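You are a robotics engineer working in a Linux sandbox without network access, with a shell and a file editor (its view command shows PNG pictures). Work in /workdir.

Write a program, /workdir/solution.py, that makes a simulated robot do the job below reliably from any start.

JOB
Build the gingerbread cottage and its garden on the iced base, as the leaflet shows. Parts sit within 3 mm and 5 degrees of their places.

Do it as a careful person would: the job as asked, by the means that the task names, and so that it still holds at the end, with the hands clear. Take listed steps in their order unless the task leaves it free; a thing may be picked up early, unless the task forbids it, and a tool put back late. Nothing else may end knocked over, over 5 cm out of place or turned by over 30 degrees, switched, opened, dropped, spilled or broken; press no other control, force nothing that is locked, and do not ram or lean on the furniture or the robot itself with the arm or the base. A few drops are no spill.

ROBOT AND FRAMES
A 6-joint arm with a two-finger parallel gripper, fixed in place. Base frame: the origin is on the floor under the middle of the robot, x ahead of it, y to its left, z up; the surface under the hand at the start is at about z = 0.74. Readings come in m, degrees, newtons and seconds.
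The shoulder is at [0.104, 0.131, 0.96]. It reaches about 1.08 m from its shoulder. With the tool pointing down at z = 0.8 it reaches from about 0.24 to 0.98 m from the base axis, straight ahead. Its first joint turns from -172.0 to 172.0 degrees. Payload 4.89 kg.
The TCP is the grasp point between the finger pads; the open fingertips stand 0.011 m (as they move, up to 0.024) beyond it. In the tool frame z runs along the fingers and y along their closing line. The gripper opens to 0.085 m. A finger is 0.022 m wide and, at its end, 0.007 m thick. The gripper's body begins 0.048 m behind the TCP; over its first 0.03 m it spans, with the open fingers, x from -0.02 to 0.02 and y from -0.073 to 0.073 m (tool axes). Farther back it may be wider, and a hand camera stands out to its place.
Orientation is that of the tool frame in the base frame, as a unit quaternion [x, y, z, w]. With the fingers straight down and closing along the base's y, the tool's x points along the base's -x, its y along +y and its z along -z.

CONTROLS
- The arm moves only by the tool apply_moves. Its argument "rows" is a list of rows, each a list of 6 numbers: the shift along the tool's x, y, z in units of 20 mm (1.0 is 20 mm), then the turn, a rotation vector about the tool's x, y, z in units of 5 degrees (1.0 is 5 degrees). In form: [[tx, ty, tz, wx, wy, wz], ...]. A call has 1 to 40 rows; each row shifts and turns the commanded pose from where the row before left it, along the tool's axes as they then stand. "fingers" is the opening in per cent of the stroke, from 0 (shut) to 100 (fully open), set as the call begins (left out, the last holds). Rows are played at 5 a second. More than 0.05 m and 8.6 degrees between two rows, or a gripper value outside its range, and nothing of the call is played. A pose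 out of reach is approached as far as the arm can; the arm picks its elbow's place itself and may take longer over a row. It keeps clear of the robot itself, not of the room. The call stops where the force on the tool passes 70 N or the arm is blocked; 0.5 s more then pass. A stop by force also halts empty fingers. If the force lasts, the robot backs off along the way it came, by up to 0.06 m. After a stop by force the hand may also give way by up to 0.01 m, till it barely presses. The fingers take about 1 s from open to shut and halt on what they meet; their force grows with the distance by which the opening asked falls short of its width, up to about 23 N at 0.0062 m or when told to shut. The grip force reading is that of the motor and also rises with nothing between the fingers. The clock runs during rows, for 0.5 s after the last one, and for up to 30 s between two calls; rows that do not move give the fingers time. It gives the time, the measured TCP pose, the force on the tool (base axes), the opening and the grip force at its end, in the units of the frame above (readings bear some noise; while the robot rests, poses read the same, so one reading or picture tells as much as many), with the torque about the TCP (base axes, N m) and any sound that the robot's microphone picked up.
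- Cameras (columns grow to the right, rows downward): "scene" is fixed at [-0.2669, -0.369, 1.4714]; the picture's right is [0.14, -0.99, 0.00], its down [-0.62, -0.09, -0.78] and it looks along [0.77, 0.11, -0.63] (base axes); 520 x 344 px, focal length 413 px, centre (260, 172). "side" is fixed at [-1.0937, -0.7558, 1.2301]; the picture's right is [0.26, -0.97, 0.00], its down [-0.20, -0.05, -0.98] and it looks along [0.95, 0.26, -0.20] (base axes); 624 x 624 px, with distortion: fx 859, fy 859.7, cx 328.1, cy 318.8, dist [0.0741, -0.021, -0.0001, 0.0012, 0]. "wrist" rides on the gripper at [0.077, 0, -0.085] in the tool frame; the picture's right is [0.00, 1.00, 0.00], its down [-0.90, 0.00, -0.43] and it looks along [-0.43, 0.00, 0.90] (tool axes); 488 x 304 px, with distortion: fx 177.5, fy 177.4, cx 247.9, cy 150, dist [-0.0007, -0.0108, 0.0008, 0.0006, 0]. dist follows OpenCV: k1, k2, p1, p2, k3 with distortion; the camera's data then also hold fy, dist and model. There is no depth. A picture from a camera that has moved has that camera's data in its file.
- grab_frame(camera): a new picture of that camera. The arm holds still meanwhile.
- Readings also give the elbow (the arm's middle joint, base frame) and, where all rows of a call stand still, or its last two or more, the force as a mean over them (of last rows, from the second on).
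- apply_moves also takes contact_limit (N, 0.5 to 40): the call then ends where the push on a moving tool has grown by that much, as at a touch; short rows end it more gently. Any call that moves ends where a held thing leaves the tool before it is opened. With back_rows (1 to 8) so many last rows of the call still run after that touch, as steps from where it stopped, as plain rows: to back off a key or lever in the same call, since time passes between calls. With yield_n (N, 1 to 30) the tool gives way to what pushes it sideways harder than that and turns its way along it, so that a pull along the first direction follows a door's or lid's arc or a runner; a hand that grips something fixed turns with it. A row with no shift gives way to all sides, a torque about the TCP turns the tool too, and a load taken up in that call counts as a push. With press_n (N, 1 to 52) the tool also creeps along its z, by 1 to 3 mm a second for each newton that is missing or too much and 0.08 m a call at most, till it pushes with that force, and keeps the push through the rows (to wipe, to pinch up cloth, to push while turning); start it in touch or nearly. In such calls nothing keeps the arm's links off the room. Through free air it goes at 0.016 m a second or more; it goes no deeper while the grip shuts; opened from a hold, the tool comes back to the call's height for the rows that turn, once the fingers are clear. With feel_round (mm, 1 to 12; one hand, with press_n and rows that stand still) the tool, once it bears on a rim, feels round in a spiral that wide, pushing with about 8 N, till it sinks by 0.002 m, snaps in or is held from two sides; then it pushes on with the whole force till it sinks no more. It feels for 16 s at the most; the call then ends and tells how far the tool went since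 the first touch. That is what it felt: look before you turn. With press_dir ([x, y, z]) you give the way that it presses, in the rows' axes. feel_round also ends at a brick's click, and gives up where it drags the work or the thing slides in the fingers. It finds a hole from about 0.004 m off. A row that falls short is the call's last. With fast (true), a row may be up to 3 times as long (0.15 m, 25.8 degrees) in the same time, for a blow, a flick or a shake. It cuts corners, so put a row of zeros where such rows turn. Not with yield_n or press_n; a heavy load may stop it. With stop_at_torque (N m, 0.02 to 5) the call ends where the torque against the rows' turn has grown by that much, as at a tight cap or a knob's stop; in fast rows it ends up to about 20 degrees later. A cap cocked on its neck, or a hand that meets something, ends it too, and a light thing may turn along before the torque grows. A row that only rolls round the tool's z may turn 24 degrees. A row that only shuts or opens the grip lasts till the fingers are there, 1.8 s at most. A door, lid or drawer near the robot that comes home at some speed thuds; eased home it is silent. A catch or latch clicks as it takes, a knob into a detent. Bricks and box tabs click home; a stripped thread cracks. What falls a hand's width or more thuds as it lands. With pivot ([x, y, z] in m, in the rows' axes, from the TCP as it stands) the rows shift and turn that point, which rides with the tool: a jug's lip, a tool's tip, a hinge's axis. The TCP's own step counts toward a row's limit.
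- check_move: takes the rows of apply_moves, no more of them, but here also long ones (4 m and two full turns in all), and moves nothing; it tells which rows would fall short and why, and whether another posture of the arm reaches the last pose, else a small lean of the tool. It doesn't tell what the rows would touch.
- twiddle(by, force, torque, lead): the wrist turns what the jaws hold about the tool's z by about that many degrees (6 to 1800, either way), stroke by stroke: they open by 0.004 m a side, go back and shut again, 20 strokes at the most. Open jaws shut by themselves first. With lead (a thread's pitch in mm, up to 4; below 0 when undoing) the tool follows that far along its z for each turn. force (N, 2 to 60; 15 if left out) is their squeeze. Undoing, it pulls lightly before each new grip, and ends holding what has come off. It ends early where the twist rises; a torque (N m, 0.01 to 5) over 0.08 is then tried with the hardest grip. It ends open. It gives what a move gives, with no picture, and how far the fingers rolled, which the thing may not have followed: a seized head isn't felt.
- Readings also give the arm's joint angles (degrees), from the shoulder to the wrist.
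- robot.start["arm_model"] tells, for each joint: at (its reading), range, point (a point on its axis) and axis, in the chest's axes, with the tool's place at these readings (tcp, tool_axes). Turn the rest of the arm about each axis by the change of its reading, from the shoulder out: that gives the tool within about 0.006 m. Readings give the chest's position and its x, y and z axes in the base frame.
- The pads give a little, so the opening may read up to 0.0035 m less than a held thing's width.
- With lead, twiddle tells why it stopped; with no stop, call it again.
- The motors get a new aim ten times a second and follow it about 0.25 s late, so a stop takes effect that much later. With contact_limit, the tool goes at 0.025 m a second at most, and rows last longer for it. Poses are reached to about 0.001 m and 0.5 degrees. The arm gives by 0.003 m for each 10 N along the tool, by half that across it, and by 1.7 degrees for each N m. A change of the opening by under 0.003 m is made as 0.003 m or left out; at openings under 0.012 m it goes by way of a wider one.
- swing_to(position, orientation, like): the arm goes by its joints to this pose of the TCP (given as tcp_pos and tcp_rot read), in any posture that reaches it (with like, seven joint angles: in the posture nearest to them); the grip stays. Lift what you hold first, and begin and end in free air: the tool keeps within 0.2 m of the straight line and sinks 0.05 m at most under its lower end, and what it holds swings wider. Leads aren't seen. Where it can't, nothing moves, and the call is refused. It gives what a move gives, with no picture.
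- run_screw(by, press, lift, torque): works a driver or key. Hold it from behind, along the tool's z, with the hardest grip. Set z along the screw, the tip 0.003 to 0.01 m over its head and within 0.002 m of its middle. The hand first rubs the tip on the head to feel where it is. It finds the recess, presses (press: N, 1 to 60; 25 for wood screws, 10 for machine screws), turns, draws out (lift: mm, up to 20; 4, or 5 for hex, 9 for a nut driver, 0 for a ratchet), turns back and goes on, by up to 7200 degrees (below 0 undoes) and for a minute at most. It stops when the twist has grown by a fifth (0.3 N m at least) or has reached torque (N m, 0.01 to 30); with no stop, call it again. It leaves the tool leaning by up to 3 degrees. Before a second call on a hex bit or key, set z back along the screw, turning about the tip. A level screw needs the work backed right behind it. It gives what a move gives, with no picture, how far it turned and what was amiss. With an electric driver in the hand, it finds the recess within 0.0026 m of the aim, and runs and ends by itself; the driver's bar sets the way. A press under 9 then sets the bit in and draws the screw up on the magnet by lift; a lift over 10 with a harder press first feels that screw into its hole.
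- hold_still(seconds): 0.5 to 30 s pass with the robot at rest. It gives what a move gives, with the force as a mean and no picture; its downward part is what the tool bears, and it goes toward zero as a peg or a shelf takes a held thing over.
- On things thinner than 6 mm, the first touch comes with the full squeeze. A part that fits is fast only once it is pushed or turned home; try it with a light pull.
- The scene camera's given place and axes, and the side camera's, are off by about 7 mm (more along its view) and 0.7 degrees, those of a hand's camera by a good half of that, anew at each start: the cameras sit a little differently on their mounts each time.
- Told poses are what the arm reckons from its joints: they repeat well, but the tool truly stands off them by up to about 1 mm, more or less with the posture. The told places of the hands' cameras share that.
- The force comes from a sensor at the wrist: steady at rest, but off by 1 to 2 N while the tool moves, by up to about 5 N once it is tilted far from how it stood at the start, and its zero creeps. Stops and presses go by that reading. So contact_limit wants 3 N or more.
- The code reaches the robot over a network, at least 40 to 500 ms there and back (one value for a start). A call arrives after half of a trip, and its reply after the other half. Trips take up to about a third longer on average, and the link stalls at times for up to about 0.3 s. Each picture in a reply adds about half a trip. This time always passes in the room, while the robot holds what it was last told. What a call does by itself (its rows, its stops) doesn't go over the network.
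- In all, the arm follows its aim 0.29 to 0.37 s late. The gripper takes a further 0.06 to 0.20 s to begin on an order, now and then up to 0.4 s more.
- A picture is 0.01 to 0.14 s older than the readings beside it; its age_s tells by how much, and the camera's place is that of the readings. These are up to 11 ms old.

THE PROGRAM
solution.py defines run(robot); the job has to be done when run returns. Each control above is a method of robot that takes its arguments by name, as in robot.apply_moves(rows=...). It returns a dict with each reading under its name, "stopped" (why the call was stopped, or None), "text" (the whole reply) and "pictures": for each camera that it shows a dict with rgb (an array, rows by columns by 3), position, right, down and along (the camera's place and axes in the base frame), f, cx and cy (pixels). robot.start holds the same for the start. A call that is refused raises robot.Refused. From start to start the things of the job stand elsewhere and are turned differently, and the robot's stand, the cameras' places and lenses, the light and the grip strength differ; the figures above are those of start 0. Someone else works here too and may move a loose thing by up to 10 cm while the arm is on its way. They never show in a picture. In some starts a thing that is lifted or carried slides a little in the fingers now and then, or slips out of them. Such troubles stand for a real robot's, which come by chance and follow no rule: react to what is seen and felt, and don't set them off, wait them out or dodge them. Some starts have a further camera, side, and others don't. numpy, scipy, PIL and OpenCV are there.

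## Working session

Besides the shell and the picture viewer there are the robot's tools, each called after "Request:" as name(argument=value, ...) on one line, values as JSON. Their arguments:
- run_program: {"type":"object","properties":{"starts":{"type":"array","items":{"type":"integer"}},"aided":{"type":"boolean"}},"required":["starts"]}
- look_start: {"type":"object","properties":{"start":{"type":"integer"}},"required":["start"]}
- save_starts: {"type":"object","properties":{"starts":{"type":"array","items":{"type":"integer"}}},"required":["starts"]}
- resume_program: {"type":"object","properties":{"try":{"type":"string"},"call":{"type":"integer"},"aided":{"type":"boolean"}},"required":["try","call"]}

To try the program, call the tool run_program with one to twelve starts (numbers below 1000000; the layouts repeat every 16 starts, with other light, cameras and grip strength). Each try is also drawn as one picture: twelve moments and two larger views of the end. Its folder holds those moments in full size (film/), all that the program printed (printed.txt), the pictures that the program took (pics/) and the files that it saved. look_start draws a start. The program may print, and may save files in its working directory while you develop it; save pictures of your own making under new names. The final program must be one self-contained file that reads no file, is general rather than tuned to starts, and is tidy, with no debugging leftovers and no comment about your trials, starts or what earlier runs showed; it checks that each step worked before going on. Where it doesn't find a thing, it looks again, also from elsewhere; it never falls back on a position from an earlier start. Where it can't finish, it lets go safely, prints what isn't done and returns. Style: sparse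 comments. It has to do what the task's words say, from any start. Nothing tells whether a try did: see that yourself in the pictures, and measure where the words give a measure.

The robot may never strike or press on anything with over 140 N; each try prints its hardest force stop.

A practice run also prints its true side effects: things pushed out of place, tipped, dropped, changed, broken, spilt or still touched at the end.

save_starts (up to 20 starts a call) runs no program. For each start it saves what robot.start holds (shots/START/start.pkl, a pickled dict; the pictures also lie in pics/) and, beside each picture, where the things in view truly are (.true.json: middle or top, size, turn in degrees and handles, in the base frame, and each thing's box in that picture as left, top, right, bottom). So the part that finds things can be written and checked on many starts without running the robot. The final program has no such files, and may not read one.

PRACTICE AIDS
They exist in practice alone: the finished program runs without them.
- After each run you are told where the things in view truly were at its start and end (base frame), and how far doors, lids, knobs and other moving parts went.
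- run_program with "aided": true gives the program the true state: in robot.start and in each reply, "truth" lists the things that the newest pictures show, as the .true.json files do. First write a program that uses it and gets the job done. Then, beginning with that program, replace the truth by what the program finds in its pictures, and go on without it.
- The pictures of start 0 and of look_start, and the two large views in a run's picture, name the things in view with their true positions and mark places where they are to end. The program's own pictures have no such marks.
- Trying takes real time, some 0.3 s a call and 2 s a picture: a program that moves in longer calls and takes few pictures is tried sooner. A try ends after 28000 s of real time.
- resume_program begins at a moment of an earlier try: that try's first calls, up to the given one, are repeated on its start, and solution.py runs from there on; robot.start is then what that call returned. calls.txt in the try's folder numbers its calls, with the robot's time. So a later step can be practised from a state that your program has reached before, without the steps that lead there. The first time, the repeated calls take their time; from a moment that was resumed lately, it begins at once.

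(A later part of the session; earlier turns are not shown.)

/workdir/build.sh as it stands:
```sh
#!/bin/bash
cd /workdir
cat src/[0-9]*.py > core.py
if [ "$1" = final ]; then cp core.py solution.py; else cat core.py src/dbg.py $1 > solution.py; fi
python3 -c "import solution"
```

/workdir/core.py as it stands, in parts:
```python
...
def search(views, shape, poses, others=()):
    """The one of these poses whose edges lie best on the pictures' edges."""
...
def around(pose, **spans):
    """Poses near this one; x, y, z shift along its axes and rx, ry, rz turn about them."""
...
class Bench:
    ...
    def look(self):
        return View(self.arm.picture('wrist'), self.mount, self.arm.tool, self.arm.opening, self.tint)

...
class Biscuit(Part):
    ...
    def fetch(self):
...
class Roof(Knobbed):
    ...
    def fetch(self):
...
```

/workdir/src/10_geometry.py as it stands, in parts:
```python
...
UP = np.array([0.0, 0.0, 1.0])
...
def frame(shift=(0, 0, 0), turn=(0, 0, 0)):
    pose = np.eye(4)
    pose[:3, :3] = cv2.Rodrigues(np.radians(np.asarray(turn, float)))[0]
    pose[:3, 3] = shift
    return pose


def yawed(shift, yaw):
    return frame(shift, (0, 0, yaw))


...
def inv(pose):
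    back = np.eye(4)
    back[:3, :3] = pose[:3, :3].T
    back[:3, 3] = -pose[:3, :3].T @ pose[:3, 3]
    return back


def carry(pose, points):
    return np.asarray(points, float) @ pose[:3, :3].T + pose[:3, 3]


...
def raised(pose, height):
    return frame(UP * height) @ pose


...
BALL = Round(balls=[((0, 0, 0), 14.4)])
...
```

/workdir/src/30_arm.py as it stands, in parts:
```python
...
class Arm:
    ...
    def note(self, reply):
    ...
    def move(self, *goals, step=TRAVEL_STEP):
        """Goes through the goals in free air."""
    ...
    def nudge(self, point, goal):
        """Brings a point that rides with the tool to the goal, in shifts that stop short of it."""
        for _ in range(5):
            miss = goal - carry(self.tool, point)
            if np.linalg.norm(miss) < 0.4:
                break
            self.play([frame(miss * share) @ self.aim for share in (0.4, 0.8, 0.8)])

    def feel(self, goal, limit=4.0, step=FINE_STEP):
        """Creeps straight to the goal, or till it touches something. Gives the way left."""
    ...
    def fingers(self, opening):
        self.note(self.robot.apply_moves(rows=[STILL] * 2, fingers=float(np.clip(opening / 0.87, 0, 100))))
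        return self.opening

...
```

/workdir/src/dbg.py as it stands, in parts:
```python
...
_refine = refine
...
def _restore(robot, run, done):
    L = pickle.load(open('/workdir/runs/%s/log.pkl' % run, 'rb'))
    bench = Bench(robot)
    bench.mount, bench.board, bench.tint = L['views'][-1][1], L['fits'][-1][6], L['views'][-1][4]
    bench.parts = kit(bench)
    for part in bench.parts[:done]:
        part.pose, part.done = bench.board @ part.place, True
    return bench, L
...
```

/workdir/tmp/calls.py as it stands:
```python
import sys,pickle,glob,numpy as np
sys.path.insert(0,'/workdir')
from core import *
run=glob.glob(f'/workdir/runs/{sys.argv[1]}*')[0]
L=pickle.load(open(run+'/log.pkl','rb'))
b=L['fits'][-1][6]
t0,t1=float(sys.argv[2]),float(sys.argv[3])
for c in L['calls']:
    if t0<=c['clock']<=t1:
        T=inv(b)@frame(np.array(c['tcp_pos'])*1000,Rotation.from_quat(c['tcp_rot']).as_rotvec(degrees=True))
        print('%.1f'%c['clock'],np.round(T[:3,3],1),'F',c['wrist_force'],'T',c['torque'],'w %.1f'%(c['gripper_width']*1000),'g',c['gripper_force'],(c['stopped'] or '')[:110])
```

```bash
cd /workdir; head -50 runs/023_start7/printed.txt; python3 tmp/calls.py 023 460 650
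```

```text
  !! t=406.0 ['taken']
== hunt lollipop t=406 cpu 1 call -1
  fit#0 BALL v[1, 2] 0.86 by [0.1, -0.2, -0.9] [0.0, 0.0, 0.0] at [-180.3, 134.5, 16.1] [0.0, 0.0, 134.9]
  fit#1 LOLLIPOP v[1, 2] 0.81 by [-0.1, 0.1, 0.0] [0.1, -2.4, -0.0] at [-180.2, 134.5, 16.2] [35.6, 65.3, -49.3]
== fetch lollipop t=418 cpu 1 call 6
  fit#2 BALL v[3] 1.00 by [-0.1, 0.7, -0.0] [0.0, 0.0, 0.0] at [-179.6, 134.9, 16.3] [35.6, 65.3, -49.3]
  feel left 0.00 [-0.5  0.3  0. ]  [-1.9  0.   0.5] w 42.9 g 0.1
  grasped w 28.5 g 8.2 held [-1.4, -0.2, 15.8] [-6.9, -131.5, 3.6]
== put lollipop t=435 cpu 1 call 13
  feel left 7.86 [-5.4 -0.  -5.8] stop [-0.8 -1.6  0.7] w 28.5 g 8.4
  T v4 true-est [-2.5  0.3  0.5] tilt 2
  fit#3 BASE_TOP v[4] 0.94 by [0.5, -0.3, -0.2] [0.0, 0.0, 0.0] at [0.5, -0.3, -0.2] [0.0, 0.0, 0.0]
  feel left 3.87 [-3.1 -0.  -2.4] stop [-0.4 -0.6  0. ] w 28.5 g 8.1
  feel left 3.50 [-2.6 -0.1 -2.4] stop [-0.8 -0.7  0.4] w 28.5 g 8.4
== confirm lollipop t=478 cpu 2 call 33
  fit#4 LOLLIPOP v[5, 6] 0.83 by [0.8, 0.4, 0.4] [-1.5, 1.0, 0.0] at [81.6, 51.3, 74.4] [-0.5, -0.0, -0.0]
  TRUE lolli [83.  50.9 48.6] tilt 0 yaw 105.0
again 0
== fetch lollipop t=484 cpu 2 call 37
  fit#5 BALL v[7] 0.98 by [0.1, 0.0, 0.0] [0.0, 0.0, 0.0] at [81.7, 51.3, 74.5] [-0.5, -0.0, -0.0]
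  feel left 0.00 [ 0.4 -0.1  0.2]  [-1.   0.3  0.8] w 42.3 g 0.0
  grasped w 28.5 g 10.0 held [-2.4, 0.1, 15.6] [127.3, 126.7, 0.4]
== put lollipop t=502 cpu 3 call 44
  feel left 3.31 [-0.1 -0.3 -3.3] stop [-1.2  0.1  0.3] w 28.5 g 10.0
== confirm lollipop t=515 cpu 3 call 53
  fit#6 LOLLIPOP v[8, 9] 0.84 by [0.9, -0.1, 0.7] [-0.3, 0.3, -0.0] at [79.4, 61.2, 74.0] [-8.3, -2.7, -0.0]
in place False
  TRUE lolli [81.6 56.5 48.6] tilt 9 yaw 105.0
again 1
== fetch lollipop t=526 cpu 3 call 57
  fit#7 BALL v[10] 1.00 by [0.1, -0.2, 0.0] [0.0, 0.0, 0.0] at [79.5, 61.0, 74.1] [-8.3, -2.7, -0.0]
  feel left 0.00 [0.6 0.6 0.2]  [-0.7 -0.5  0.3] w 42.3 g 0.0
  grasped w 27.6 g 6.7 held [-2.6, -0.6, 15.5] [105.5, 136.9, 7.1]
== put lollipop t=544 cpu 3 call 64
  feel left 3.89 [ 0.3 -0.2 -3.9] stop [-0.5 -0.1  0.6] w 27.9 g 7.1
== confirm lollipop t=561 cpu 3 call 76
  fit#8 LOLLIPOP v[11, 12] 0.92 by [0.1, -0.0, 0.9] [-0.6, -0.8, -0.0] at [76.3, 61.3, 74.0] [-8.6, -5.8, 0.0]
in place False
  TRUE lolli [80.1 56.6 48.6] tilt 11 yaw 104.0
again 2
== fetch lollipop t=572 cpu 4 call 80
  fit#9 BALL v[13] 1.00 by [0.1, -0.0, 0.0] [0.0, 0.0, 0.0] at [76.4, 61.3, 74.1] [-8.6, -5.8, 0.0]
  feel left 0.00 [ 0.4  0.1 -0.3]  [-0.3  0.5  0.6] w 42.0 g 0.1
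  grasped w 28.5 g 9.8 held [-2.6, -0.0, 16.1] [85.3, 147.5, 6.7]
== put lollipop t=589 cpu 4 call 87
  feel left 4.32 [ 0.8  0.2 -4.3] stop [-0.5 -0.2  0.4] w 28.5 g 9.0
== confirm lollipop t=606 cpu 4 call 99
  fit#10 LOLLIPOP v[14, 15] 0.88 by [0.0, -0.0, 0.8] [-0.4, -1.3, -0.0] at [72.8, 61.2, 73.5] [-8.4, -9.3, 0.1]
in place False
  TRUE lolli [77.3 56.6 48.6] tilt 13 yaw 104.0
461.0 [ 94.2  50.4 100.4] F [-0.7, -0.7, -0.9] T [0.11, -0.09, 0.06] w 28.5 g 8.1 
463.2 [93.8 50.4 84.3] F [-0.4, -0.6, 0.0] T [0.05, -0.04, 0.05] w 28.5 g 8.1 stopped in row 7: the force on the tool changed by as much as was asked; the commanded pose now lies on the ro
464.5 [91.2 51.4 86.2] F [-1.1, -1.3, -1.7] T [0.18, -0.12, 0.07] w 28.5 g 8.1 
465.9 [90.4 50.8 86.1] F [-1.0, -1.0, -1.0] T [0.09, -0.1, 0.04] w 28.5 g 8.8 
467.2 [94.2 50.5 86.1] F [-0.2, -1.0, -0.8] T [0.14, -0.07, 0.09] w 28.5 g 7.9 
468.6 [95.4 51.2 86.1] F [-0.6, -0.8, -0.8] T [0.16, -0.12, 0.07] w 28.5 g 8.0 
470.0 [95.7 50.  85.9] F [-0.2, -1.1, -0.8] T [0.14, -0.12, 0.07] w 28.5 g 9.1 
471.3 [96.4 50.4 87. ] F [-0.8, -0.7, -0.8] T [0.14, -0.12, 0.04] w 28.5 g 8.5 
472.7 [95.8 49.9 86.1] F [-0.5, -0.8, -0.6] T [0.09, -0.05, 0.05] w 28.5 g 7.9 
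474.1 [96.  50.3 84.3] F [-0.8, -0.7, 0.4] T [0.04, -0.1, 0.01] w 28.5 g 8.4 stopped in row 4: the force on the tool changed by as much as was asked; the commanded pose now lies on the ro
475.7 [96.  50.3 84.3] F [-0.5, 0.0, -0.8] T [0.04, -0.06, 0.0] w 42.3 g 0.1 
477.7 [126.8  46.6 116.4] F [-0.9, -0.3, -1.6] T [0.12, -0.18, 0.0] w 42.3 g 0.0 
480.5 [ 95.8  45.1 107.6] F [-0.7, -0.2, 0.3] T [0.02, -0.08, 0.03] w 42.3 g 0.0 
484.1 [ 92.6  61.8 108. ] F [-0.2, -0.4, -0.2] T [0.06, -0.03, 0.03] w 42.3 g 0.0 
485.9 [ 92.6  61.8 108. ] F [-0.4, -0.5, -0.5] T [0.08, -0.06, 0.02] w 42.3 g 0.1 
494.7 [ 82.2  55.2 134.6] F [-0.2, 0.0, 0.5] T [-0.01, -0.03, 0.01] w 42.3 g 0.0 
496.9 [ 80.9  53.2 134.4] F [-0.5, -0.1, 0.6] T [0.02, -0.08, 0.01] w 42.3 g 0.1 
498.1 [ 81.4  53.3 112. ] F [-0.6, 0.4, 0.6] T [-0.06, -0.06, 0.02] w 42.3 g 0.0 
500.0 [81.6 53.6 90. ] F [-1.0, 0.3, 0.8] T [-0.05, -0.14, 0.03] w 42.3 g 0.0 
501.7 [81.6 53.6 90.1] F [-1.2, 0.3, 1.4] T [-0.02, -0.16, 0.02] w 28.5 g 10.0 
503.1 [82.  51.8 90. ] F [-0.7, 0.1, 0.5] T [-0.04, -0.15, 0.02] w 28.5 g 10.0 
504.4 [82.  50.5 91.4] F [-1.2, 0.4, 0.0] T [-0.05, -0.16, 0.02] w 28.5 g 10.2 
505.8 [82.1 50.6 91.3] F [-0.9, 0.2, 0.1] T [-0.03, -0.11, 0.03] w 28.5 g 10.4 
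507.2 [81.9 54.6 91.6] F [-1.3, 0.5, -0.3] T [0.0, -0.09, 0.0] w 28.5 g 10.4 
508.5 [82.  56.4 90.6] F [-1.4, 0.6, 0.5] T [-0.06, -0.13, 0.02] w 28.5 g 10.6 
509.9 [82.  56.5 91.3] F [-0.6, 0.7, 0.4] T [-0.11, -0.08, 0.02] w 28.5 g 10.3 
511.2 [81.8 56.5 90. ] F [-1.2, 0.1, 0.3] T [-0.02, -0.15, 0.01] w 28.5 g 10.0 stopped in row 4: the force on the tool changed by as much as was asked; the commanded pose now lies on the ro
512.7 [81.8 56.5 90. ] F [-0.8, 0.1, 0.1] T [-0.01, -0.08, 0.01] w 42.3 g 0.1 
514.7 [ 82.4  56.4 134.6] F [-0.8, 0.2, -0.1] T [-0.03, -0.1, 0.01] w 42.3 g 0.1 
522.7 [ 92.7  47.3 109.2] F [-0.8, -0.3, 0.8] T [0.04, -0.05, 0.02] w 42.3 g 0.0 
526.4 [ 89.9  64.2 108.9] F [-0.8, -0.9, 0.2] T [0.11, -0.1, -0.01] w 42.3 g 0.0 
528.1 [ 90.   64.2 109.1] F [-0.6, -0.5, 0.0] T [0.07, -0.07, 0.0] w 42.3 g 0.0 
537.0 [ 80.1  63.1 135. ] F [-0.4, 0.1, -0.1] T [-0.02, -0.05, 0.02] w 42.3 g 0.1 
538.8 [ 79.2  63.3 134.9] F [-0.6, 0.2, 0.7] T [-0.04, -0.08, 0.0] w 42.3 g 0.1 
540.0 [ 78.4  63.1 111.5] F [-0.9, -0.1, 0.2] T [0.01, -0.13, 0.01] w 42.3 g 0.0 
541.8 [79.4 63.7 89.6] F [-0.7, -0.5, 0.3] T [0.07, -0.07, 0.02] w 42.3 g 0.0 
544.3 [79.4 63.7 89.6] F [-0.4, -0.3, 0.4] T [0.04, -0.04, 0.02] w 27.6 g 6.7 
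545.6 [81.2 53.4 91.2] F [-0.1, -0.8, 0.2] T [0.04, -0.08, 0.0] w 27.6 g 7.3 
547.0 [81.9 51.5 91.2] F [0.0, -0.8, 0.0] T [0.14, -0.14, 0.0] w 27.6 g 6.9 
548.3 [82.  51.  90.6] F [-0.2, -0.5, 0.8] T [0.09, -0.03, 0.02] w 27.6 g 7.3 
549.7 [82.  51.  90.7] F [-0.1, -0.5, 0.8] T [0.06, 0.02, 0.01] w 27.6 g 7.0 
551.0 [82.3 51.2 91.3] F [0.5, 0.2, 0.6] T [0.14, -0.02, 0.02] w 27.6 g 6.8 
552.4 [81.1 55.7 91.2] F [-0.9, 0.0, 0.2] T [0.05, 0.01, 0.0] w 27.9 g 7.7 
553.8 [81.1 55.7 91.2] F [-0.6, 0.3, 0.6] T [0.0, 0.0, 0.0] w 27.9 g 7.0 
555.1 [80.9 56.6 90.2] F [-0.8, 0.6, 0.3] T [-0.01, 0.0, 0.01] w 27.6 g 6.9 
556.5 [80.9 56.3 91.2] F [-0.7, 0.2, 0.3] T [-0.03, -0.08, 0.01] w 27.6 g 7.1 
557.9 [80.9 56.7 90.3] F [-0.5, -0.1, 0.6] T [-0.02, -0.07, 0.02] w 27.9 g 7.1 stopped in row 4: the force on the tool changed by as much as was asked; the commanded pose now lies on the ro
559.4 [80.9 56.5 90.3] F [-0.6, 0.2, 0.3] T [-0.04, -0.06, 0.02] w 42.0 g 0.1 
561.4 [ 81.2  56.5 134.9] F [-0.4, 0.5, 0.0] T [-0.06, -0.04, -0.01] w 42.0 g 0.1 
569.0 [ 94.9  42.6 109.6] F [-0.9, 0.3, 0.2] T [-0.04, -0.11, 0.0] w 42.0 g 0.0 
572.3 [108.5  80.  140.3] F [-0.4, -0.5, 0.1] T [0.06, -0.01, 0.01] w 42.0 g 0.1 
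574.1 [108.5  80.  140.3] F [-0.5, -0.1, 0.0] T [0.01, -0.04, 0.0] w 42.0 g 0.0 
582.9 [ 76.3  63.8 135.6] F [-0.5, 0.1, -0.1] T [-0.02, -0.07, 0.01] w 42.0 g 0.1 
584.1 [ 75.4  63.3 134.5] F [-0.3, -0.2, 0.6] T [0.02, -0.05, 0.02] w 42.0 g 0.0 
585.4 [ 75.1  63.4 112.2] F [-1.0, 0.7, -0.1] T [-0.08, -0.13, 0.01] w 42.0 g 0.1 
587.1 [75.3 63.4 90.1] F [-0.3, 0.5, 0.6] T [-0.07, -0.04, 0.0] w 42.0 g 0.1 
589.4 [75.2 63.5 90.2] F [-0.1, 0.1, 0.4] T [-0.01, 0.01, 0.0] w 28.5 g 9.8 
590.8 [80.9 53.7 91.4] F [-0.2, -0.6, -0.3] T [0.0, -0.06, 0.0] w 28.5 g 9.1 
592.1 [82.4 51.6 91.3] F [0.0, 0.3, 0.0] T [-0.04, -0.07, 0.03] w 28.5 g 9.1 
593.5 [82.4 51.6 91.3] F [-0.4, 0.0, 0.1] T [0.0, -0.06, 0.03] w 28.5 g 9.0 
594.8 [82.8 50.5 91. ] F [-0.2, -0.1, -0.1] T [-0.03, -0.1, 0.03] w 28.5 g 9.6 
596.2 [82.5 51.5 92. ] F [-0.8, 0.1, 0.1] T [0.02, -0.06, 0.02] w 28.5 g 9.7 
597.5 [80.1 54.6 92.2] F [-1.0, 0.5, -0.6] T [-0.07, -0.07, 0.02] w 28.5 g 9.6 
598.9 [79.3 55.7 92.1] F [-1.1, 0.9, -0.8] T [-0.06, -0.07, 0.01] w 28.5 g 9.7 
600.2 [80.3 56.4 91.1] F [-0.5, 0.7, 0.0] T [-0.03, -0.1, 0.01] w 28.5 g 9.0 
601.6 [79.9 56.  91.8] F [-0.5, -0.1, -0.1] T [-0.01, -0.05, 0.01] w 28.5 g 9.0 
602.8 [79.9 56.1 90.9] F [-0.5, -0.2, 0.4] T [0.0, -0.07, 0.02] w 28.5 g 9.0 stopped in row 3: the force on the tool changed by as much as was asked; the commanded pose now lies on the ro
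604.2 [79.9 56.1 90.9] F [-0.4, 0.4, -0.3] T [-0.06, -0.03, 0.03] w 42.3 g 0.1 
606.2 [ 79.8  56.1 136.2] F [-1.0, -0.1, -0.3] T [0.01, -0.13, 0.01] w 42.3 g 0.0 
613.5 [ 95.7  42.7 109.7] F [-1.3, 0.4, 0.2] T [-0.05, -0.15, 0.0] w 42.3 g 0.0 
616.8 [109.2  79.  140.7] F [-0.4, -0.4, -0.6] T [0.08, -0.03, 0.0] w 42.3 g 0.1 
618.5 [109.2  79.1 140.8] F [-0.9, -0.4, -0.4] T [0.07, -0.11, -0.01] w 42.3 g 0.1 
622.5 [ 74.4  59.3 134.7] F [-1.0, -0.1, 0.1] T [0.0, -0.13, 0.02] w 42.3 g 0.2 
623.8 [ 74.3  59.6 111.2] F [-0.8, 0.4, 0.3] T [-0.07, -0.11, 0.02] w 42.3 g 0.1 
625.5 [74.4 59.4 89.9] F [-0.5, -0.2, 0.6] T [0.03, -0.05, 0.01] w 42.3 g 0.1 
627.3 [74.1 59.9 89.8] F [0.2, 0.0, 0.4] T [0.01, -0.08, 0.01] w 27.6 g 8.7 
628.6 [79.4 54.6 91.3] F [0.6, -0.2, 0.0] T [-0.08, -0.04, 0.02] w 27.6 g 8.7 
630.0 [80.9 52.8 91.3] F [0.5, 0.7, 0.1] T [-0.06, -0.04, 0.01] w 27.6 g 9.0 
631.3 [81.  53.  92.1] F [-0.7, 0.7, 0.4] T [-0.08, -0.09, 0.01] w 27.6 g 8.9 
632.7 [84.  49.8 91.1] F [0.3, 0.1, 0.2] T [-0.06, -0.1, 0.0] w 27.6 g 9.0 
634.0 [84.7 49.5 92.2] F [-0.5, 0.5, 0.1] T [-0.08, -0.07, 0.0] w 27.6 g 8.5 
635.4 [84.6 49.5 92.1] F [-0.5, 0.3, 0.2] T [-0.05, -0.06, 0.0] w 27.6 g 8.9 
636.8 [85.1 48.9 91.2] F [0.1, 0.0, -0.1] T [-0.05, -0.01, 0.0] w 27.6 g 8.1 
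638.1 [85.1 48.9 91.5] F [-0.2, 0.1, -0.1] T [-0.04, -0.04, 0.0] w 27.6 g 8.6 
639.3 [85.1 48.9 91.2] F [0.1, 0.4, 1.1] T [-0.04, 0.01, 0.0] w 27.6 g 8.8 stopped in row 3: the force on the tool changed by as much as was asked; the commanded pose now lies on the ro
640.8 [85.2 49.  91.1] F [-0.2, 0.6, 0.3] T [-0.09, -0.02, 0.0] w 42.0 g 0.1 
642.8 [ 85.2  48.3 136.4] F [-0.3, 0.3, -0.2] T [-0.06, -0.02, 0.0] w 42.0 g 0.2 
644.8 [101.1  39.1 110. ] F [-0.9, 0.4, 0.5] T [-0.06, -0.09, -0.01] w 41.7 g 0.0 
648.0 [114.2  75.8 141. ] F [-0.7, -0.3, 0.1] T [0.03, -0.08, -0.01] w 42.0 g 0.0 
```

```bash
cd /workdir && cat > tmp/exp9.py <<'EOF'

def _run(robot):
    bench, L = _restore(robot, '020_start7', 9); arm = bench.arm
    lolly = bench.parts[-1]
    b = bench.board
    lolly.pose = b @ frame((81.6, 51.3, 74.3))
    lolly.fetch()
    C = np.array([82.25, 51.6, 74.3])
    def ball(guess, reach):
        v = bench.look()
        p = search([v], BALL, around(b @ frame(guess), x=(reach, 0.5), y=(reach, 0.5)))
        p, s = _refine([v], BALL, p, (1, 1, 0, 0, 0, 0))
        return (inv(b) @ p)[:3, 3], s
    grip = carry(inv(arm.tool), carry(b, C))
    for ux, uy in ((1, 0), (0, 1), (-1, -1), (-1, 0)):
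        u = np.array([ux, uy, 0.0])
        for d in (-1.1, -0.6, -0.1, 0.4):
            for shift in (3.5, d):
                arm.nudge(grip, carry(b, C + shift * u + 1.2 * UP))
            arm.feel(raised(arm.aim, -5), 3, 1.5)
            dr = carry(inv(b) @ arm.tool, grip)
            before, s0 = ball(C, 3)
            arm.holding = False
            arm.fingers(52)
            arm.note(robot.hold_still(seconds=4))
            after, s1 = ball(C, 12)
            print('TRIAL u', ux, uy, 'd', d, 'reckoned', np.round((dr - C)[:2], 1), 'seen', np.round((before - C)[:2], 1), '%.2f' % s0, 'after', np.round((after - C)[:2], 1), '%.2f' % s1)
            arm.nudge(grip, carry(b, after))
            grip = carry(inv(arm.tool), carry(b, after)) * (1, 0, 1)
            arm.fingers(25.5)
EOF
./build.sh tmp/exp9.py
```

```text
(no output)
```

Request:
resume_program(try="023_start7", call=246)

```text
start 7: the program ran to its end; ended at 908 s after 289 calls; force stops 0; side effects: cottage lolly is still touched; picture: runs/024_start7/film.png
truly, at the start (base frame, m): gingerbread wall middle [0.633, 0.003, 0.783], turned -135.0 degrees; gingerbread wall middle [0.682, -0.046, 0.783], turned -135.0 degrees; door gable middle [0.732, -0.096, 0.809], turned -135.0 degrees; window gable middle [0.781, -0.145, 0.809], turned -135.0 degrees; gingerbread roof middle [0.258, -0.385, 0.763], turned -45.0 degrees; gingerbread roof middle [0.329, -0.456, 0.763], turned -45.0 degrees; striped candy stick middle [0.212, -0.502, 0.77], turned -135.0 degrees; notched tree biscuit middle [0.406, -0.513, 0.791], turned -135.0 degrees; pointed tree biscuit middle [0.336, -0.583, 0.802], turned -135.0 degrees; orange lollipop middle [0.739, -0.249, 0.756], turned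 -112.0 degrees; iced cottage base middle [0.491, -0.279, 0.759], turned -135.0 degrees; grey biscuit board middle [0.491, -0.279, 0.755], turned -135.0 degrees; cottage leaflet middle [0.865, -0.396, 0.873], turned -147.0 degrees
truly, at the end (base frame, m): gingerbread wall middle [0.546, -0.232, 0.791], turned 135.0 degrees; gingerbread wall middle [0.487, -0.292, 0.791], turned 135.0 degrees; door gable middle [0.489, -0.234, 0.827], turned -135.0 degrees; window gable middle [0.545, -0.29, 0.827], turned -135.0 degrees; gingerbread roof middle [0.543, -0.235, 0.867], turned 45.0 degrees; gingerbread roof middle [0.49, -0.289, 0.867], turned -135.0 degrees; striped candy stick middle [0.516, -0.262, 0.892], turned -135.0 degrees; notched tree biscuit middle [0.412, -0.31, 0.799], turned -135.0 degrees; pointed tree biscuit middle [0.412, -0.309, 0.81], turned 135.0 degrees; orange lollipop middle [0.47, -0.38, 0.798], turned 105.0 degrees; iced cottage base middle [0.491, -0.279, 0.759], turned -135.0 degrees; grey biscuit board middle [0.491, -0.279, 0.755], turned -135.0 degrees; cottage leaflet middle [0.865, -0.396, 0.873], turned -147.0 degrees
.9] stop [-0.3 -0.6  0.1] w 27.6 g 8.1
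TRIAL u 1 0 d -1.1 reckoned [-1.3 -0. ] seen [-1.9  0.2] 1.00 after [-0.9  0.1] 1.00
  feel left 3.96 [-0.1 -0.5 -4. ] stop [-0.7 -0.3  0.7] w 27.6 g 8.1
TRIAL u 1 0 d -0.6 reckoned [-0.6  0.3] seen [-0.9  0.7] 1.00 after [-0.8  0.2] 0.85
  feel left 3.01 [-0.  -0.7 -3. ] stop [-0.2 -0.2  0.8] w 27.6 g 7.7
TRIAL u 1 0 d -0.1 reckoned [-0.3  0. ] seen [-0.3  0.1] 1.00 after [-0.8  0.2] 0.85
  feel left 3.93 [ 0.  -0.2 -3.9] stop [-0.4 -0.4  0.4] w 27.6 g 8.1
TRIAL u 1 0 d 0.4 reckoned [0.3 0.4] seen [-0.1  0.4] 1.00 after [-1.5 -0.1] 1.00
  feel left 3.22 [-0.3 -0.5 -3.2] stop [ 0.  -0.4  1. ] w 27.6 g 7.6
TRIAL u 0 1 d -1.1 reckoned [-0.2 -0.6] seen [-0.5 -0.7] 1.00 after [1.2 9.5] 1.00
  feel left 4.76 [-0.3 -0.8 -4.8] stop [-0.2 -0.1  0.8] w 27.6 g 7.5
TRIAL u 0 1 d -0.6 reckoned [-0.2 -0.3] seen [-0.5 -0.2] 1.00 after [ 9.2 -1.9] 1.00
  feel left 4.42 [-0.5 -0.8 -4.4] stop [ 0.1 -0.4  0.9] w 27.6 g 8.0
TRIAL u 0 1 d -0.1 reckoned [ 0.2 -0.1] seen [-0.2 -0.3] 1.00 after [8.9 2.5] 1.00
  feel left 4.86 [-1.1 -0.9 -4.9] stop [-0.1 -0.4  1.2] w 27.6 g 7.5
TRIAL u 0 1 d 0.4 reckoned [-0.1  0.5] seen [-0.9  0.9] 1.00 after [7.4 8.1] 1.00
  feel left 5.13 [-1.5 -0.8 -5.1] stop [-0.5  0.2  0.3] w 27.6 g 7.3
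TRIAL u -1 -1 d -1.1 reckoned [1.3 1.8] seen [0.7 2.2] 1.00 after [9.3 9.2] 1.00
  feel left 4.14 [-1.2 -1.1 -4.1] stop [-0.4  0.5  1.2] w 27.6 g 7.7
TRIAL u -1 -1 d -0.6 reckoned [1.3 1.2] seen [0.8 1.5] 1.00 after [-6.8 -7.5] 1.00
  feel left 5.26 [-1.3 -0.3 -5.3] stop [0.  0.1 0.5] w 27.6 g 7.2
TRIAL u -1 -1 d -0.1 reckoned [0.2 0.6] seen [0.4 0.3] 1.00 after [-1.3  2. ] 0.94
  feel left 4.24 [-0.6  0.  -4.2] stop [0.  0.1 0.9] w 27.6 g 7.8
TRIAL u -1 -1 d 0.4 reckoned [ 0.  -0.3] seen [-0.2 -0.5] 1.00 after [-1.  -9.6] 1.00
  feel left 4.81 [-0.6 -0.1 -4.8] stop [ 0.2 -0.1  0. ] w 27.6 g 8.0
TRIAL u -1 0 d -1.1 reckoned [ 1.1 -0.2] seen [ 0.9 -0.4] 1.00 after [ 9.3 -2.8] 1.00
  feel left 4.18 [-0.4 -0.7 -4.2] stop [-0.2  0.3  0.1] w 27.6 g 7.6
TRIAL u -1 0 d -0.6 reckoned [1.4 0.7] seen [1.  0.5] 1.00 after [-9.5 -4.5] 1.00
  feel left 5.44 [-0.4 -0.2 -5.4] stop [-0.1  0.1 -0.1] w 27.6 g 7.5
TRIAL u -1 0 d -0.1 reckoned [ 0.3 -0.1] seen [-0.1  0.1] 1.00 after [1.8 9.6] 1.00
  feel left 4.28 [-0.3  0.5 -4.3] stop [-1.1 -0.6  0. ] w 27.6 g 7.3
TRIAL u -1 0 d 0.4 reckoned [-0.9 -0.1] seen [-1.1  0.1] 1.00 after [7.1 7.1] 1.00














































END t=908 cpu 3 views 33 not done: ['lollipop']
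```

```bash
cd /workdir && sed -n 236,252p runs/023_start7/calls.txt | cut -c1-150; grep TRIAL runs/024_start7/printed.txt
```

```text
236 468.6 s apply_moves
237 470.0 s apply_moves
238 471.3 s apply_moves
239 472.7 s apply_moves
240 474.1 s apply_moves
241 475.7 s apply_moves
242 477.7 s apply_moves
243 480.5 s apply_moves
244 480.5 s grab_frame
245 484.1 s apply_moves
246 484.2 s grab_frame
247 484.5 s grab_frame
248 484.6 s grab_frame
249 485.9 s apply_moves
250 494.7 s apply_moves
251 496.9 s apply_moves
252 496.9 s grab_frame
TRIAL u 1 0 d -1.1 reckoned [-1.3 -0. ] seen [-1.9  0.2] 1.00 after [-0.9  0.1] 1.00
TRIAL u 1 0 d -0.6 reckoned [-0.6  0.3] seen [-0.9  0.7] 1.00 after [-0.8  0.2] 0.85
TRIAL u 1 0 d -0.1 reckoned [-0.3  0. ] seen [-0.3  0.1] 1.00 after [-0.8  0.2] 0.85
TRIAL u 1 0 d 0.4 reckoned [0.3 0.4] seen [-0.1  0.4] 1.00 after [-1.5 -0.1] 1.00
TRIAL u 0 1 d -1.1 reckoned [-0.2 -0.6] seen [-0.5 -0.7] 1.00 after [1.2 9.5] 1.00
TRIAL u 0 1 d -0.6 reckoned [-0.2 -0.3] seen [-0.5 -0.2] 1.00 after [ 9.2 -1.9] 1.00
TRIAL u 0 1 d -0.1 reckoned [ 0.2 -0.1] seen [-0.2 -0.3] 1.00 after [8.9 2.5] 1.00
TRIAL u 0 1 d 0.4 reckoned [-0.1  0.5] seen [-0.9  0.9] 1.00 after [7.4 8.1] 1.00
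TRIAL u -1 -1 d -1.1 reckoned [1.3 1.8] seen [0.7 2.2] 1.00 after [9.3 9.2] 1.00
TRIAL u -1 -1 d -0.6 reckoned [1.3 1.2] seen [0.8 1.5] 1.00 after [-6.8 -7.5] 1.00
TRIAL u -1 -1 d -0.1 reckoned [0.2 0.6] seen [0.4 0.3] 1.00 after [-1.3  2. ] 0.94
TRIAL u -1 -1 d 0.4 reckoned [ 0.  -0.3] seen [-0.2 -0.5] 1.00 after [-1.  -9.6] 1.00
TRIAL u -1 0 d -1.1 reckoned [ 1.1 -0.2] seen [ 0.9 -0.4] 1.00 after [ 9.3 -2.8] 1.00
TRIAL u -1 0 d -0.6 reckoned [1.4 0.7] seen [1.  0.5] 1.00 after [-9.5 -4.5] 1.00
TRIAL u -1 0 d -0.1 reckoned [ 0.3 -0.1] seen [-0.1  0.1] 1.00 after [1.8 9.6] 1.00
TRIAL u -1 0 d 0.4 reckoned [-0.9 -0.1] seen [-1.1  0.1] 1.00 after [7.1 7.1] 1.00
```

```bash
cd /workdir && cat > tmp/exp9.py <<'EOF'

def _run(robot):
    bench, L = _restore(robot, '020_start7', 9); arm = bench.arm
    lolly = bench.parts[-1]
    b = bench.board
    lolly.pose = b @ frame((81.6, 51.3, 74.3))
    lolly.fetch()
    C = np.array([82.25, 51.6, 74.3])
    def ball(guess, reach):
        v = bench.look()
        p = search([v], BALL, around(b @ frame(guess), x=(reach, 0.5), y=(reach, 0.5)))
        p, s = _refine([v], BALL, p, (1, 1, 0, 0, 0, 0))
        return (inv(b) @ p)[:3, 3], s
    grip = carry(inv(arm.tool), carry(b, C))
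    def spin(deg, about):
        T = b @ yawed(about, deg) @ frame(-about) @ inv(b)
        arm.move(T @ arm.aim)
    for stage in range(3):
        print('STAGE', stage, 'tool y', np.round((inv(b) @ arm.tool)[:3, 1], 1))
        for d in (-1.0, -1.6):
            for ux, uy in ((-1, 0), (1, 0), (0, 1), (0, -1)):
                u = np.array([ux, uy, 0.0])
                for shift in (3.5, d):
                    arm.nudge(grip, carry(b, C + shift * u + 1.2 * UP))
                arm.feel(raised(arm.aim, -5), 3, 1.5)
                dr = carry(inv(b) @ arm.tool, grip)
                before, s0 = ball(C, 3)
                arm.holding = False
                arm.fingers(52)
                soon, s1 = ball(C, 12)
                arm.note(robot.hold_still(seconds=4))
                after, s1 = ball(C, 12)
                print('TRIAL u', ux, uy, 'd', d, 'reckoned', np.round((dr - C), 1), 'seen', np.round((before - C)[:2], 1), 'soon', np.round((soon - C)[:2], 1), 'after', np.round((after - C)[:2], 1), 'OK' if np.linalg.norm(after - C) < 3 else '')
                last = (d, ux, uy) == (-1.6, 0, -1)
                if last and stage == 1:
                    arm.nudge(grip, carry(b, after)); spin(-turn, after)
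                arm.nudge(grip, carry(b, after))
                grip = carry(inv(arm.tool), carry(b, after)) * (1, 0, 1)
                arm.fingers(25.5)
        if stage == 0:
            arm.nudge(grip, carry(b, C + 1.2 * UP))
            turn = 90 if (inv(b) @ arm.tool)[1, 0] > 0 else 90
            turn = -90
            spin(turn, C)
EOF
./build.sh tmp/exp9.py
```

```text
(no output)
```

Request:
resume_program(try="023_start7", call=246)

```text
start 7: the program ran to its end; ended at 1127 s after 458 calls; force stops 0; side effects: cottage lolly is still touched; picture: runs/025_start7/film.png
truly, at the start (base frame, m): gingerbread wall middle [0.633, 0.003, 0.783], turned -135.0 degrees; gingerbread wall middle [0.682, -0.046, 0.783], turned -135.0 degrees; door gable middle [0.732, -0.096, 0.809], turned -135.0 degrees; window gable middle [0.781, -0.145, 0.809], turned -135.0 degrees; gingerbread roof middle [0.258, -0.385, 0.763], turned -45.0 degrees; gingerbread roof middle [0.329, -0.456, 0.763], turned -45.0 degrees; striped candy stick middle [0.212, -0.502, 0.77], turned -135.0 degrees; notched tree biscuit middle [0.406, -0.513, 0.791], turned -135.0 degrees; pointed tree biscuit middle [0.336, -0.583, 0.802], turned -135.0 degrees; orange lollipop middle [0.739, -0.249, 0.756], turned -112.0 degrees; iced cottage base middle [0.491, -0.279, 0.759], turned -135.0 degrees; grey biscuit board middle [0.491, -0.279, 0.755], turned -135.0 degrees; cottage leaflet middle [0.865, -0.396, 0.873], turned -147.0 degrees
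truly, at the end (base frame, m): gingerbread wall middle [0.546, -0.232, 0.791], turned 135.0 degrees; gingerbread wall middle [0.487, -0.292, 0.791], turned 135.0 degrees; door gable middle [0.489, -0.234, 0.827], turned -135.0 degrees; window gable middle [0.545, -0.29, 0.827], turned -135.0 degrees; gingerbread roof middle [0.543, -0.235, 0.867], turned 45.0 degrees; gingerbread roof middle [0.49, -0.289, 0.867], turned -135.0 degrees; striped candy stick middle [0.516, -0.262, 0.892], turned -135.0 degrees; notched tree biscuit middle [0.412, -0.31, 0.799], turned -135.0 degrees; pointed tree biscuit middle [0.412, -0.309, 0.81], turned 135.0 degrees; orange lollipop middle [0.471, -0.368, 0.798], turned 15.0 degrees; iced cottage base middle [0.491, -0.279, 0.759], turned -135.0 degrees; grey biscuit board middle [0.491, -0.279, 0.755], turned -135.0 degrees; cottage leaflet middle [0.865, -0.396, 0.873], turned -147.0 degrees
 0.1  0.1] seen [-1.2  0.9] soon [-9.2 -1.9] after [-9.2 -2. ] 
  feel left 4.67 [-0.2  0.7 -4.7] stop [0.6 0.2 1.2] w 27.6 g 7.7
TRIAL u 0 1 d -1.0 reckoned [ 0.5 -0.8  0.7] seen [-0.3  0.1] soon [ 0.4 -0.2] after [ 0.7 -0.3] OK
  feel left 3.88 [-0.3  0.8 -3.9] stop [-0.1  0.   0.7] w 27.6 g 8.3
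TRIAL u 0 -1 d -1.0 reckoned [-0.   1.5  0.1] seen [-0.5  1.8] soon [ 2.8 -9.7] after [ 2.8 -9.7] 
  feel left 4.88 [ 0.3  0.8 -4.9] stop [-0.2  0.   0.5] w 27.6 g 7.8
TRIAL u -1 0 d -1.6 reckoned [1.4 0.4 0.6] seen [1.4 1.4] soon [9.4 2.9] after [9.4 2.9] 
  feel left 4.70 [-0.   0.1 -4.7] stop [-0.6  0.   0.4] w 27.6 g 7.9
TRIAL u 1 0 d -1.6 reckoned [-1.9  0.6  0.6] seen [-2.   1.8] soon [-9.2  3.8] after [-9.2  3.8] 
  feel left 5.38 [-0.1  0.4 -5.4] stop [ 0.5 -1.2 -0.2] w 27.6 g 7.9
TRIAL u 0 1 d -1.6 reckoned [ 0.2 -1.3  1. ] seen [-0.6 -0.5] soon [-1.4  9.6] after [-1.4  9.6] 
  feel left 4.72 [ 0.4 -0.  -4.7] stop [-0.5 -0.6  0.1] w 27.6 g 8.1
TRIAL u 0 -1 d -1.6 reckoned [0.2 1.4 1.1] seen [0.1 2.3] soon [0.3 9.6] after [0.4 9.7] 
STAGE 2 tool y [-0.7 -0.7 -0. ]
  feel left 4.79 [-0.2  0.1 -4.8] stop [-0.5 -0.2  0.7] w 27.6 g 7.8
TRIAL u -1 0 d -1.0 reckoned [1.1 0.3 1. ] seen [0.5 0.7] soon [-9.4 -2.5] after [-9.5 -2.5] 
  feel left 5.17 [ 0.  -0.3 -5.2] stop [-0.2 -0.5  0. ] w 27.6 g 7.7
TRIAL u 1 0 d -1.0 reckoned [-0.7  0.1  1.2] seen [-1.2  0.5] soon [-1.5  0. ] after [-1.   0.1] OK
  feel left 3.47 [-0.1  0.9 -3.5] stop [-0.7  0.1  0.3] w 27.6 g 8.1
TRIAL u 0 1 d -1.0 reckoned [-0.2 -1.3  0.5] seen [ 0.  -1.2] soon [2.1 9.7] after [2.1 9.7] 
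  feel left 4.22 [-0.3  0.6 -4.2] stop [-0.3 -0.2  0.2] w 27.6 g 7.9
TRIAL u 0 -1 d -1.0 reckoned [-0.   1.   0.8] seen [-0.7  1.1] soon [0.1 0.9] after [-0.6  0.4] OK
  feel left 3.93 [-0.1  1.2 -3.9] stop [-0.5 -0.2  0. ] w 27.6 g 8.0
TRIAL u -1 0 d -1.6 reckoned [1.4 0.  0.2] seen [0.8 0.1] soon [0.8 0.4] after [0.8 0.4] OK
  feel left 3.19 [-0.2 -0.3 -3.2] stop [-0.5 -0.9  0.6] w 27.6 g 7.4
TRIAL u 1 0 d -1.6 reckoned [-1.9  0.1  0.3] seen [-2.1  0. ] soon [-3.2 -0.1] after [-3.2 -0. ] 
  feel left 4.85 [-0.8  0.2 -4.8] stop [-0.5 -1.2  0.4] w 27.6 g 8.3
TRIAL u 0 1 d -1.6 reckoned [ 0.  -1.6  0.5] seen [ 0.6 -1.9] soon [ 2.6 -9.7] after [ 2.7 -9.7] 
  feel left 4.25 [-0.5  0.6 -4.2] stop [-0.6  0.   0. ] w 27.6 g 8.5
TRIAL u 0 -1 d -1.6 reckoned [0.1 1.8 0.9] seen [-0.4  2.2] soon [-8.1 -5.6] after [-8.1 -5.5] 














































END t=1127 cpu 4 views 73 not done: ['lollipop']
```

```bash
cd /workdir && grep -E "TRIAL|STAGE|Trace|Trouble" runs/025_start7/printed.txt
```

```text
STAGE 0 tool y [-0.7 -0.7  0. ]
TRIAL u -1 0 d -1.0 reckoned [ 1.3 -0.1 -0. ] seen [ 0.1 -0. ] soon [ 2.3 -9.5] after [ 2.3 -9.4] 
TRIAL u 1 0 d -1.0 reckoned [-1.   0.2  1.1] seen [-1.4  0.2] soon [9.2 3.1] after [9.3 3.1] 
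TRIAL u 0 1 d -1.0 reckoned [-0.1 -1.2  0.8] seen [-0.7 -1. ] soon [-1.5  9.5] after [-1.5  9.5] 
TRIAL u 0 -1 d -1.0 reckoned [-0.2  0.9  0.6] seen [-0.6  1.2] soon [-9.5  1.1] after [-9.5  1.1] 
TRIAL u -1 0 d -1.6 reckoned [ 1.7 -0.3  0.8] seen [ 1.2 -0.3] soon [ 2.1 -9.5] after [ 2.1 -9.6] 
TRIAL u 1 0 d -1.6 reckoned [-1.6 -0.1  1.1] seen [-2.   0.2] soon [-1.2  0.2] after [-0.5  0.1] OK
TRIAL u 0 1 d -1.6 reckoned [ 0.6 -2.3  0.4] seen [ 0.9 -2. ] soon [ 1.1 -1.9] after [ 1.1 -1.9] OK
TRIAL u 0 -1 d -1.6 reckoned [-0.2  1.3  0.9] seen [-0.3  1.3] soon [0.1 0.5] after [0.1 0.6] OK
STAGE 1 tool y [-0.7  0.7 -0. ]
TRIAL u -1 0 d -1.0 reckoned [ 1.  -0.5 -0.1] seen [-0.2 -0.7] soon [ 1.1 -0.4] after [ 1.1 -0.4] OK
TRIAL u 1 0 d -1.0 reckoned [-0.8  0.1  0.1] seen [-1.2  0.9] soon [-9.2 -1.9] after [-9.2 -2. ] 
TRIAL u 0 1 d -1.0 reckoned [ 0.5 -0.8  0.7] seen [-0.3  0.1] soon [ 0.4 -0.2] after [ 0.7 -0.3] OK
TRIAL u 0 -1 d -1.0 reckoned [-0.   1.5  0.1] seen [-0.5  1.8] soon [ 2.8 -9.7] after [ 2.8 -9.7] 
TRIAL u -1 0 d -1.6 reckoned [1.4 0.4 0.6] seen [1.4 1.4] soon [9.4 2.9] after [9.4 2.9] 
TRIAL u 1 0 d -1.6 reckoned [-1.9  0.6  0.6] seen [-2.   1.8] soon [-9.2  3.8] after [-9.2  3.8] 
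TRIAL u 0 1 d -1.6 reckoned [ 0.2 -1.3  1. ] seen [-0.6 -0.5] soon [-1.4  9.6] after [-1.4  9.6] 
TRIAL u 0 -1 d -1.6 reckoned [0.2 1.4 1.1] seen [0.1 2.3] soon [0.3 9.6] after [0.4 9.7] 
STAGE 2 tool y [-0.7 -0.7 -0. ]
TRIAL u -1 0 d -1.0 reckoned [1.1 0.3 1. ] seen [0.5 0.7] soon [-9.4 -2.5] after [-9.5 -2.5] 
TRIAL u 1 0 d -1.0 reckoned [-0.7  0.1  1.2] seen [-1.2  0.5] soon [-1.5  0. ] after [-1.   0.1] OK
TRIAL u 0 1 d -1.0 reckoned [-0.2 -1.3  0.5] seen [ 0.  -1.2] soon [2.1 9.7] after [2.1 9.7] 
TRIAL u 0 -1 d -1.0 reckoned [-0.   1.   0.8] seen [-0.7  1.1] soon [0.1 0.9] after [-0.6  0.4] OK
TRIAL u -1 0 d -1.6 reckoned [1.4 0.  0.2] seen [0.8 0.1] soon [0.8 0.4] after [0.8 0.4] OK
TRIAL u 1 0 d -1.6 reckoned [-1.9  0.1  0.3] seen [-2.1  0. ] soon [-3.2 -0.1] after [-3.2 -0. ] 
TRIAL u 0 1 d -1.6 reckoned [ 0.  -1.6  0.5] seen [ 0.6 -1.9] soon [ 2.6 -9.7] after [ 2.7 -9.7] 
TRIAL u 0 -1 d -1.6 reckoned [0.1 1.8 0.9] seen [-0.4  2.2] soon [-8.1 -5.6] after [-8.1 -5.5] 
```

```bash
cd /workdir && cat > tmp/exp9.py <<'EOF'

def _run(robot):
    bench, L = _restore(robot, '020_start7', 9); arm = bench.arm
    lolly = bench.parts[-1]
    b = bench.board
    lolly.pose = b @ frame((81.6, 51.3, 74.3))
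    lolly.fetch()
    C = np.array([82.1, 51.7, 74.3])
    def ball(guess, reach):
        v = bench.look()
        p = search([v], BALL, around(b @ frame(guess), x=(reach, 0.5), y=(reach, 0.5)))
        p, s = _refine([v], BALL, p, (1, 1, 0, 0, 0, 0))
        return (inv(b) @ p)[:3, 3], s
    grip = carry(inv(arm.tool), carry(b, C))
    arm.holding = False
    arm.fingers(52)
    after, _ = ball(C, 12)
    for d in (0.9, 1.4, 0.4):
        for ux, uy in ((1, 1), (-1, 1), (1, 0), (-1, -1), (1, -1), (0, 1), (-1, 0), (0, -1)):
            after[2] = 8.3 + np.sqrt(66 ** 2 - np.linalg.norm((after - C)[:2]) ** 2)
            arm.nudge(grip, carry(b, after))
            for w in (28.2, 27.9, 27.6, 27.3):
                arm.fingers(36); arm.fingers(w)
                if arm.squeeze > 1.2: break
            sq = arm.squeeze
            g = carry(inv(arm.tool), carry(b, after)) * (1, 0, 1)
            u = np.array([ux, uy, 0.0])
            arm.nudge(g, carry(b, C - 4 * u + 0.6 * UP))
            mid, _ = ball(C, 6)
            g = carry(inv(arm.tool), carry(b, np.r_[mid[:2], carry(inv(b) @ arm.tool, g)[2]]))
            arm.nudge(g, carry(b, C + d * u + 0.4 * UP))
            dr = carry(inv(b) @ arm.tool, g)
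            before, s0 = ball(C, 3)
            arm.fingers(52)
            soon, s1 = ball(C, 12)
            arm.note(robot.hold_still(seconds=4))
            after, s1 = ball(C, 12)
            print('TRIAL u', ux, uy, 'd', d, 'w', w, 'sq', sq, 'reckoned', np.round((dr - C), 1), 'seen', np.round((before - C)[:2], 1), 'soon', np.round((soon - C)[:2], 1), 'after', np.round((after - C)[:2], 1), 'OK' if np.linalg.norm(after - C) < 3.5 else '')
EOF
./build.sh tmp/exp9.py
```

```text
(no output)
```

Request:
resume_program(try="023_start7", call=246)

```text
start 7: the program ran to its end; ended at 1167 s after 515 calls; force stops 0; side effects: none; picture: runs/026_start7/film.png
truly, at the start (base frame, m): gingerbread wall middle [0.633, 0.003, 0.783], turned -135.0 degrees; gingerbread wall middle [0.682, -0.046, 0.783], turned -135.0 degrees; door gable middle [0.732, -0.096, 0.809], turned -135.0 degrees; window gable middle [0.781, -0.145, 0.809], turned -135.0 degrees; gingerbread roof middle [0.258, -0.385, 0.763], turned -45.0 degrees; gingerbread roof middle [0.329, -0.456, 0.763], turned -45.0 degrees; striped candy stick middle [0.212, -0.502, 0.77], turned -135.0 degrees; notched tree biscuit middle [0.406, -0.513, 0.791], turned -135.0 degrees; pointed tree biscuit middle [0.336, -0.583, 0.802], turned -135.0 degrees; orange lollipop middle [0.739, -0.249, 0.756], turned -112.0 degrees; iced cottage base middle [0.491, -0.279, 0.759], turned -135.0 degrees; grey biscuit board middle [0.491, -0.279, 0.755], turned -135.0 degrees; cottage leaflet middle [0.865, -0.396, 0.873], turned -147.0 degrees
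truly, at the end (base frame, m): gingerbread wall middle [0.546, -0.232, 0.791], turned 135.0 degrees; gingerbread wall middle [0.487, -0.292, 0.791], turned 135.0 degrees; door gable middle [0.488, -0.234, 0.827], turned -135.0 degrees; window gable middle [0.545, -0.291, 0.827], turned -135.0 degrees; gingerbread roof middle [0.542, -0.235, 0.867], turned 45.0 degrees; gingerbread roof middle [0.49, -0.289, 0.867], turned -135.0 degrees; striped candy stick middle [0.517, -0.262, 0.892], turned -135.0 degrees; notched tree biscuit middle [0.412, -0.309, 0.799], turned -135.0 degrees; pointed tree biscuit middle [0.412, -0.309, 0.81], turned 135.0 degrees; orange lollipop middle [0.47, -0.373, 0.798], turned 105.0 degrees; iced cottage base middle [0.491, -0.279, 0.759], turned -135.0 degrees; grey biscuit board middle [0.491, -0.279, 0.755], turned -135.0 degrees; cottage leaflet middle [0.865, -0.396, 0.873], turned -147.0 degrees
q 1.8 reckoned [1.2 0.4 0. ] seen [-3.2  2. ] soon [-9.6  3. ] after [-9.5  3. ] 
  !! t=805.1 ['stopped in row 2: the held thing left the tool; the commanded pose is now the measured one']
TRIAL u -1 -1 d 1.4 w 27.6 sq 2.7 reckoned [-1.7 -1.5  0.2] seen [-0.4 -1.2] soon [-1.2 -9.7] after [-1.2 -9.7] 
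TRIAL u 1 -1 d 1.4 w 28.2 sq 1.4 reckoned [ 1.1 -2.   1. ] seen [ 1.1 -1.3] soon [  9.7 -10.2] after [  9.7 -10.2] 
TRIAL u 0 1 d 1.4 w 28.2 sq 2.3 reckoned [0.3 1.2 0.3] seen [0.2 0.1] soon [ 4.7 -9.9] after [ 4.7 -9.9] 
  !! t=893.8 ['stopped in row 2: the held thing left the tool; the commanded pose is now the measured one']
  !! t=897.4 ['stopped in row 2: the held thing left the tool; the commanded pose is now the measured one']
TRIAL u -1 0 d 1.4 w 27.6 sq 2.1 reckoned [-1.7  0.1  0.5] seen [-1.6  0.1] soon [-0.8 -0.1] after [-0.8 -0.1] OK
TRIAL u 0 -1 d 1.4 w 28.2 sq 1.4 reckoned [ 0.3 -1.6  0.4] seen [ 0.2 -1. ] soon [ 9.2 -4.6] after [ 9.2 -4.5] 
TRIAL u 1 1 d 0.4 w 28.2 sq 1.9 reckoned [-0.   0.5  0.3] seen [-0.1 -0.1] soon [ 9.5 -9.9] after [  9.6 -10. ] 
TRIAL u -1 1 d 0.4 w 28.2 sq 2.8 reckoned [-0.7  1.  -0.3] seen [-0.7  0.1] soon [-0.9  0.4] after [-0.9  0.7] OK
  !! t=999.3 ['stopped in row 2: the held thing left the tool; the commanded pose is now the measured one']
TRIAL u 1 0 d 0.4 w 27.9 sq 1.6 reckoned [ 0.6 -0.3  0.3] seen [-3.4 -0.2] soon [-9.4 -1.8] after [-9.3 -1.9] 
TRIAL u -1 -1 d 0.4 w 28.2 sq 2.0 reckoned [-0.8 -0.3  0.3] seen [-0.2 -0.2] soon [-9.4 -3.2] after [-9.4 -3.2] 
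TRIAL u 1 -1 d 0.4 w 27.9 sq 1.7 reckoned [ 0.6 -1.   0.8] seen [ 0.4 -0.3] soon [9.2 4.6] after [9.2 4.6] 
TRIAL u 0 1 d 0.4 w 28.2 sq 1.6 reckoned [-0.1  0.4  0.2] seen [-1.   0.5] soon [0.6 1.1] after [0.  0.7] OK
  !! t=1106.5 ['stopped in row 2: the held thing left the tool; the commanded pose is now the measured one']
  !! t=1109.9 ['stopped in row 2: the held thing left the tool; the commanded pose is now the measured one']
TRIAL u -1 0 d 0.4 w 27.6 sq 3.5 reckoned [-0.4  0.6  0.3] seen [-0.1  0.8] soon [-9.4  0.8] after [-9.4  0.8] 
  !! t=1142.9 ['stopped in row 2: the held thing left the tool; the commanded pose is now the measured one']
  !! t=1146.3 ['stopped in row 2: the held thing left the tool; the commanded pose is now the measured one']
TRIAL u 0 -1 d 0.4 w 27.6 sq 2.0 reckoned [-0.3 -0.8  0.5] seen [-0.1 -0.3] soon [-0.8 -0.3] after [-1.2 -0.5] OK














































END t=1167 cpu 5 views 98 not done: ['lollipop']
```

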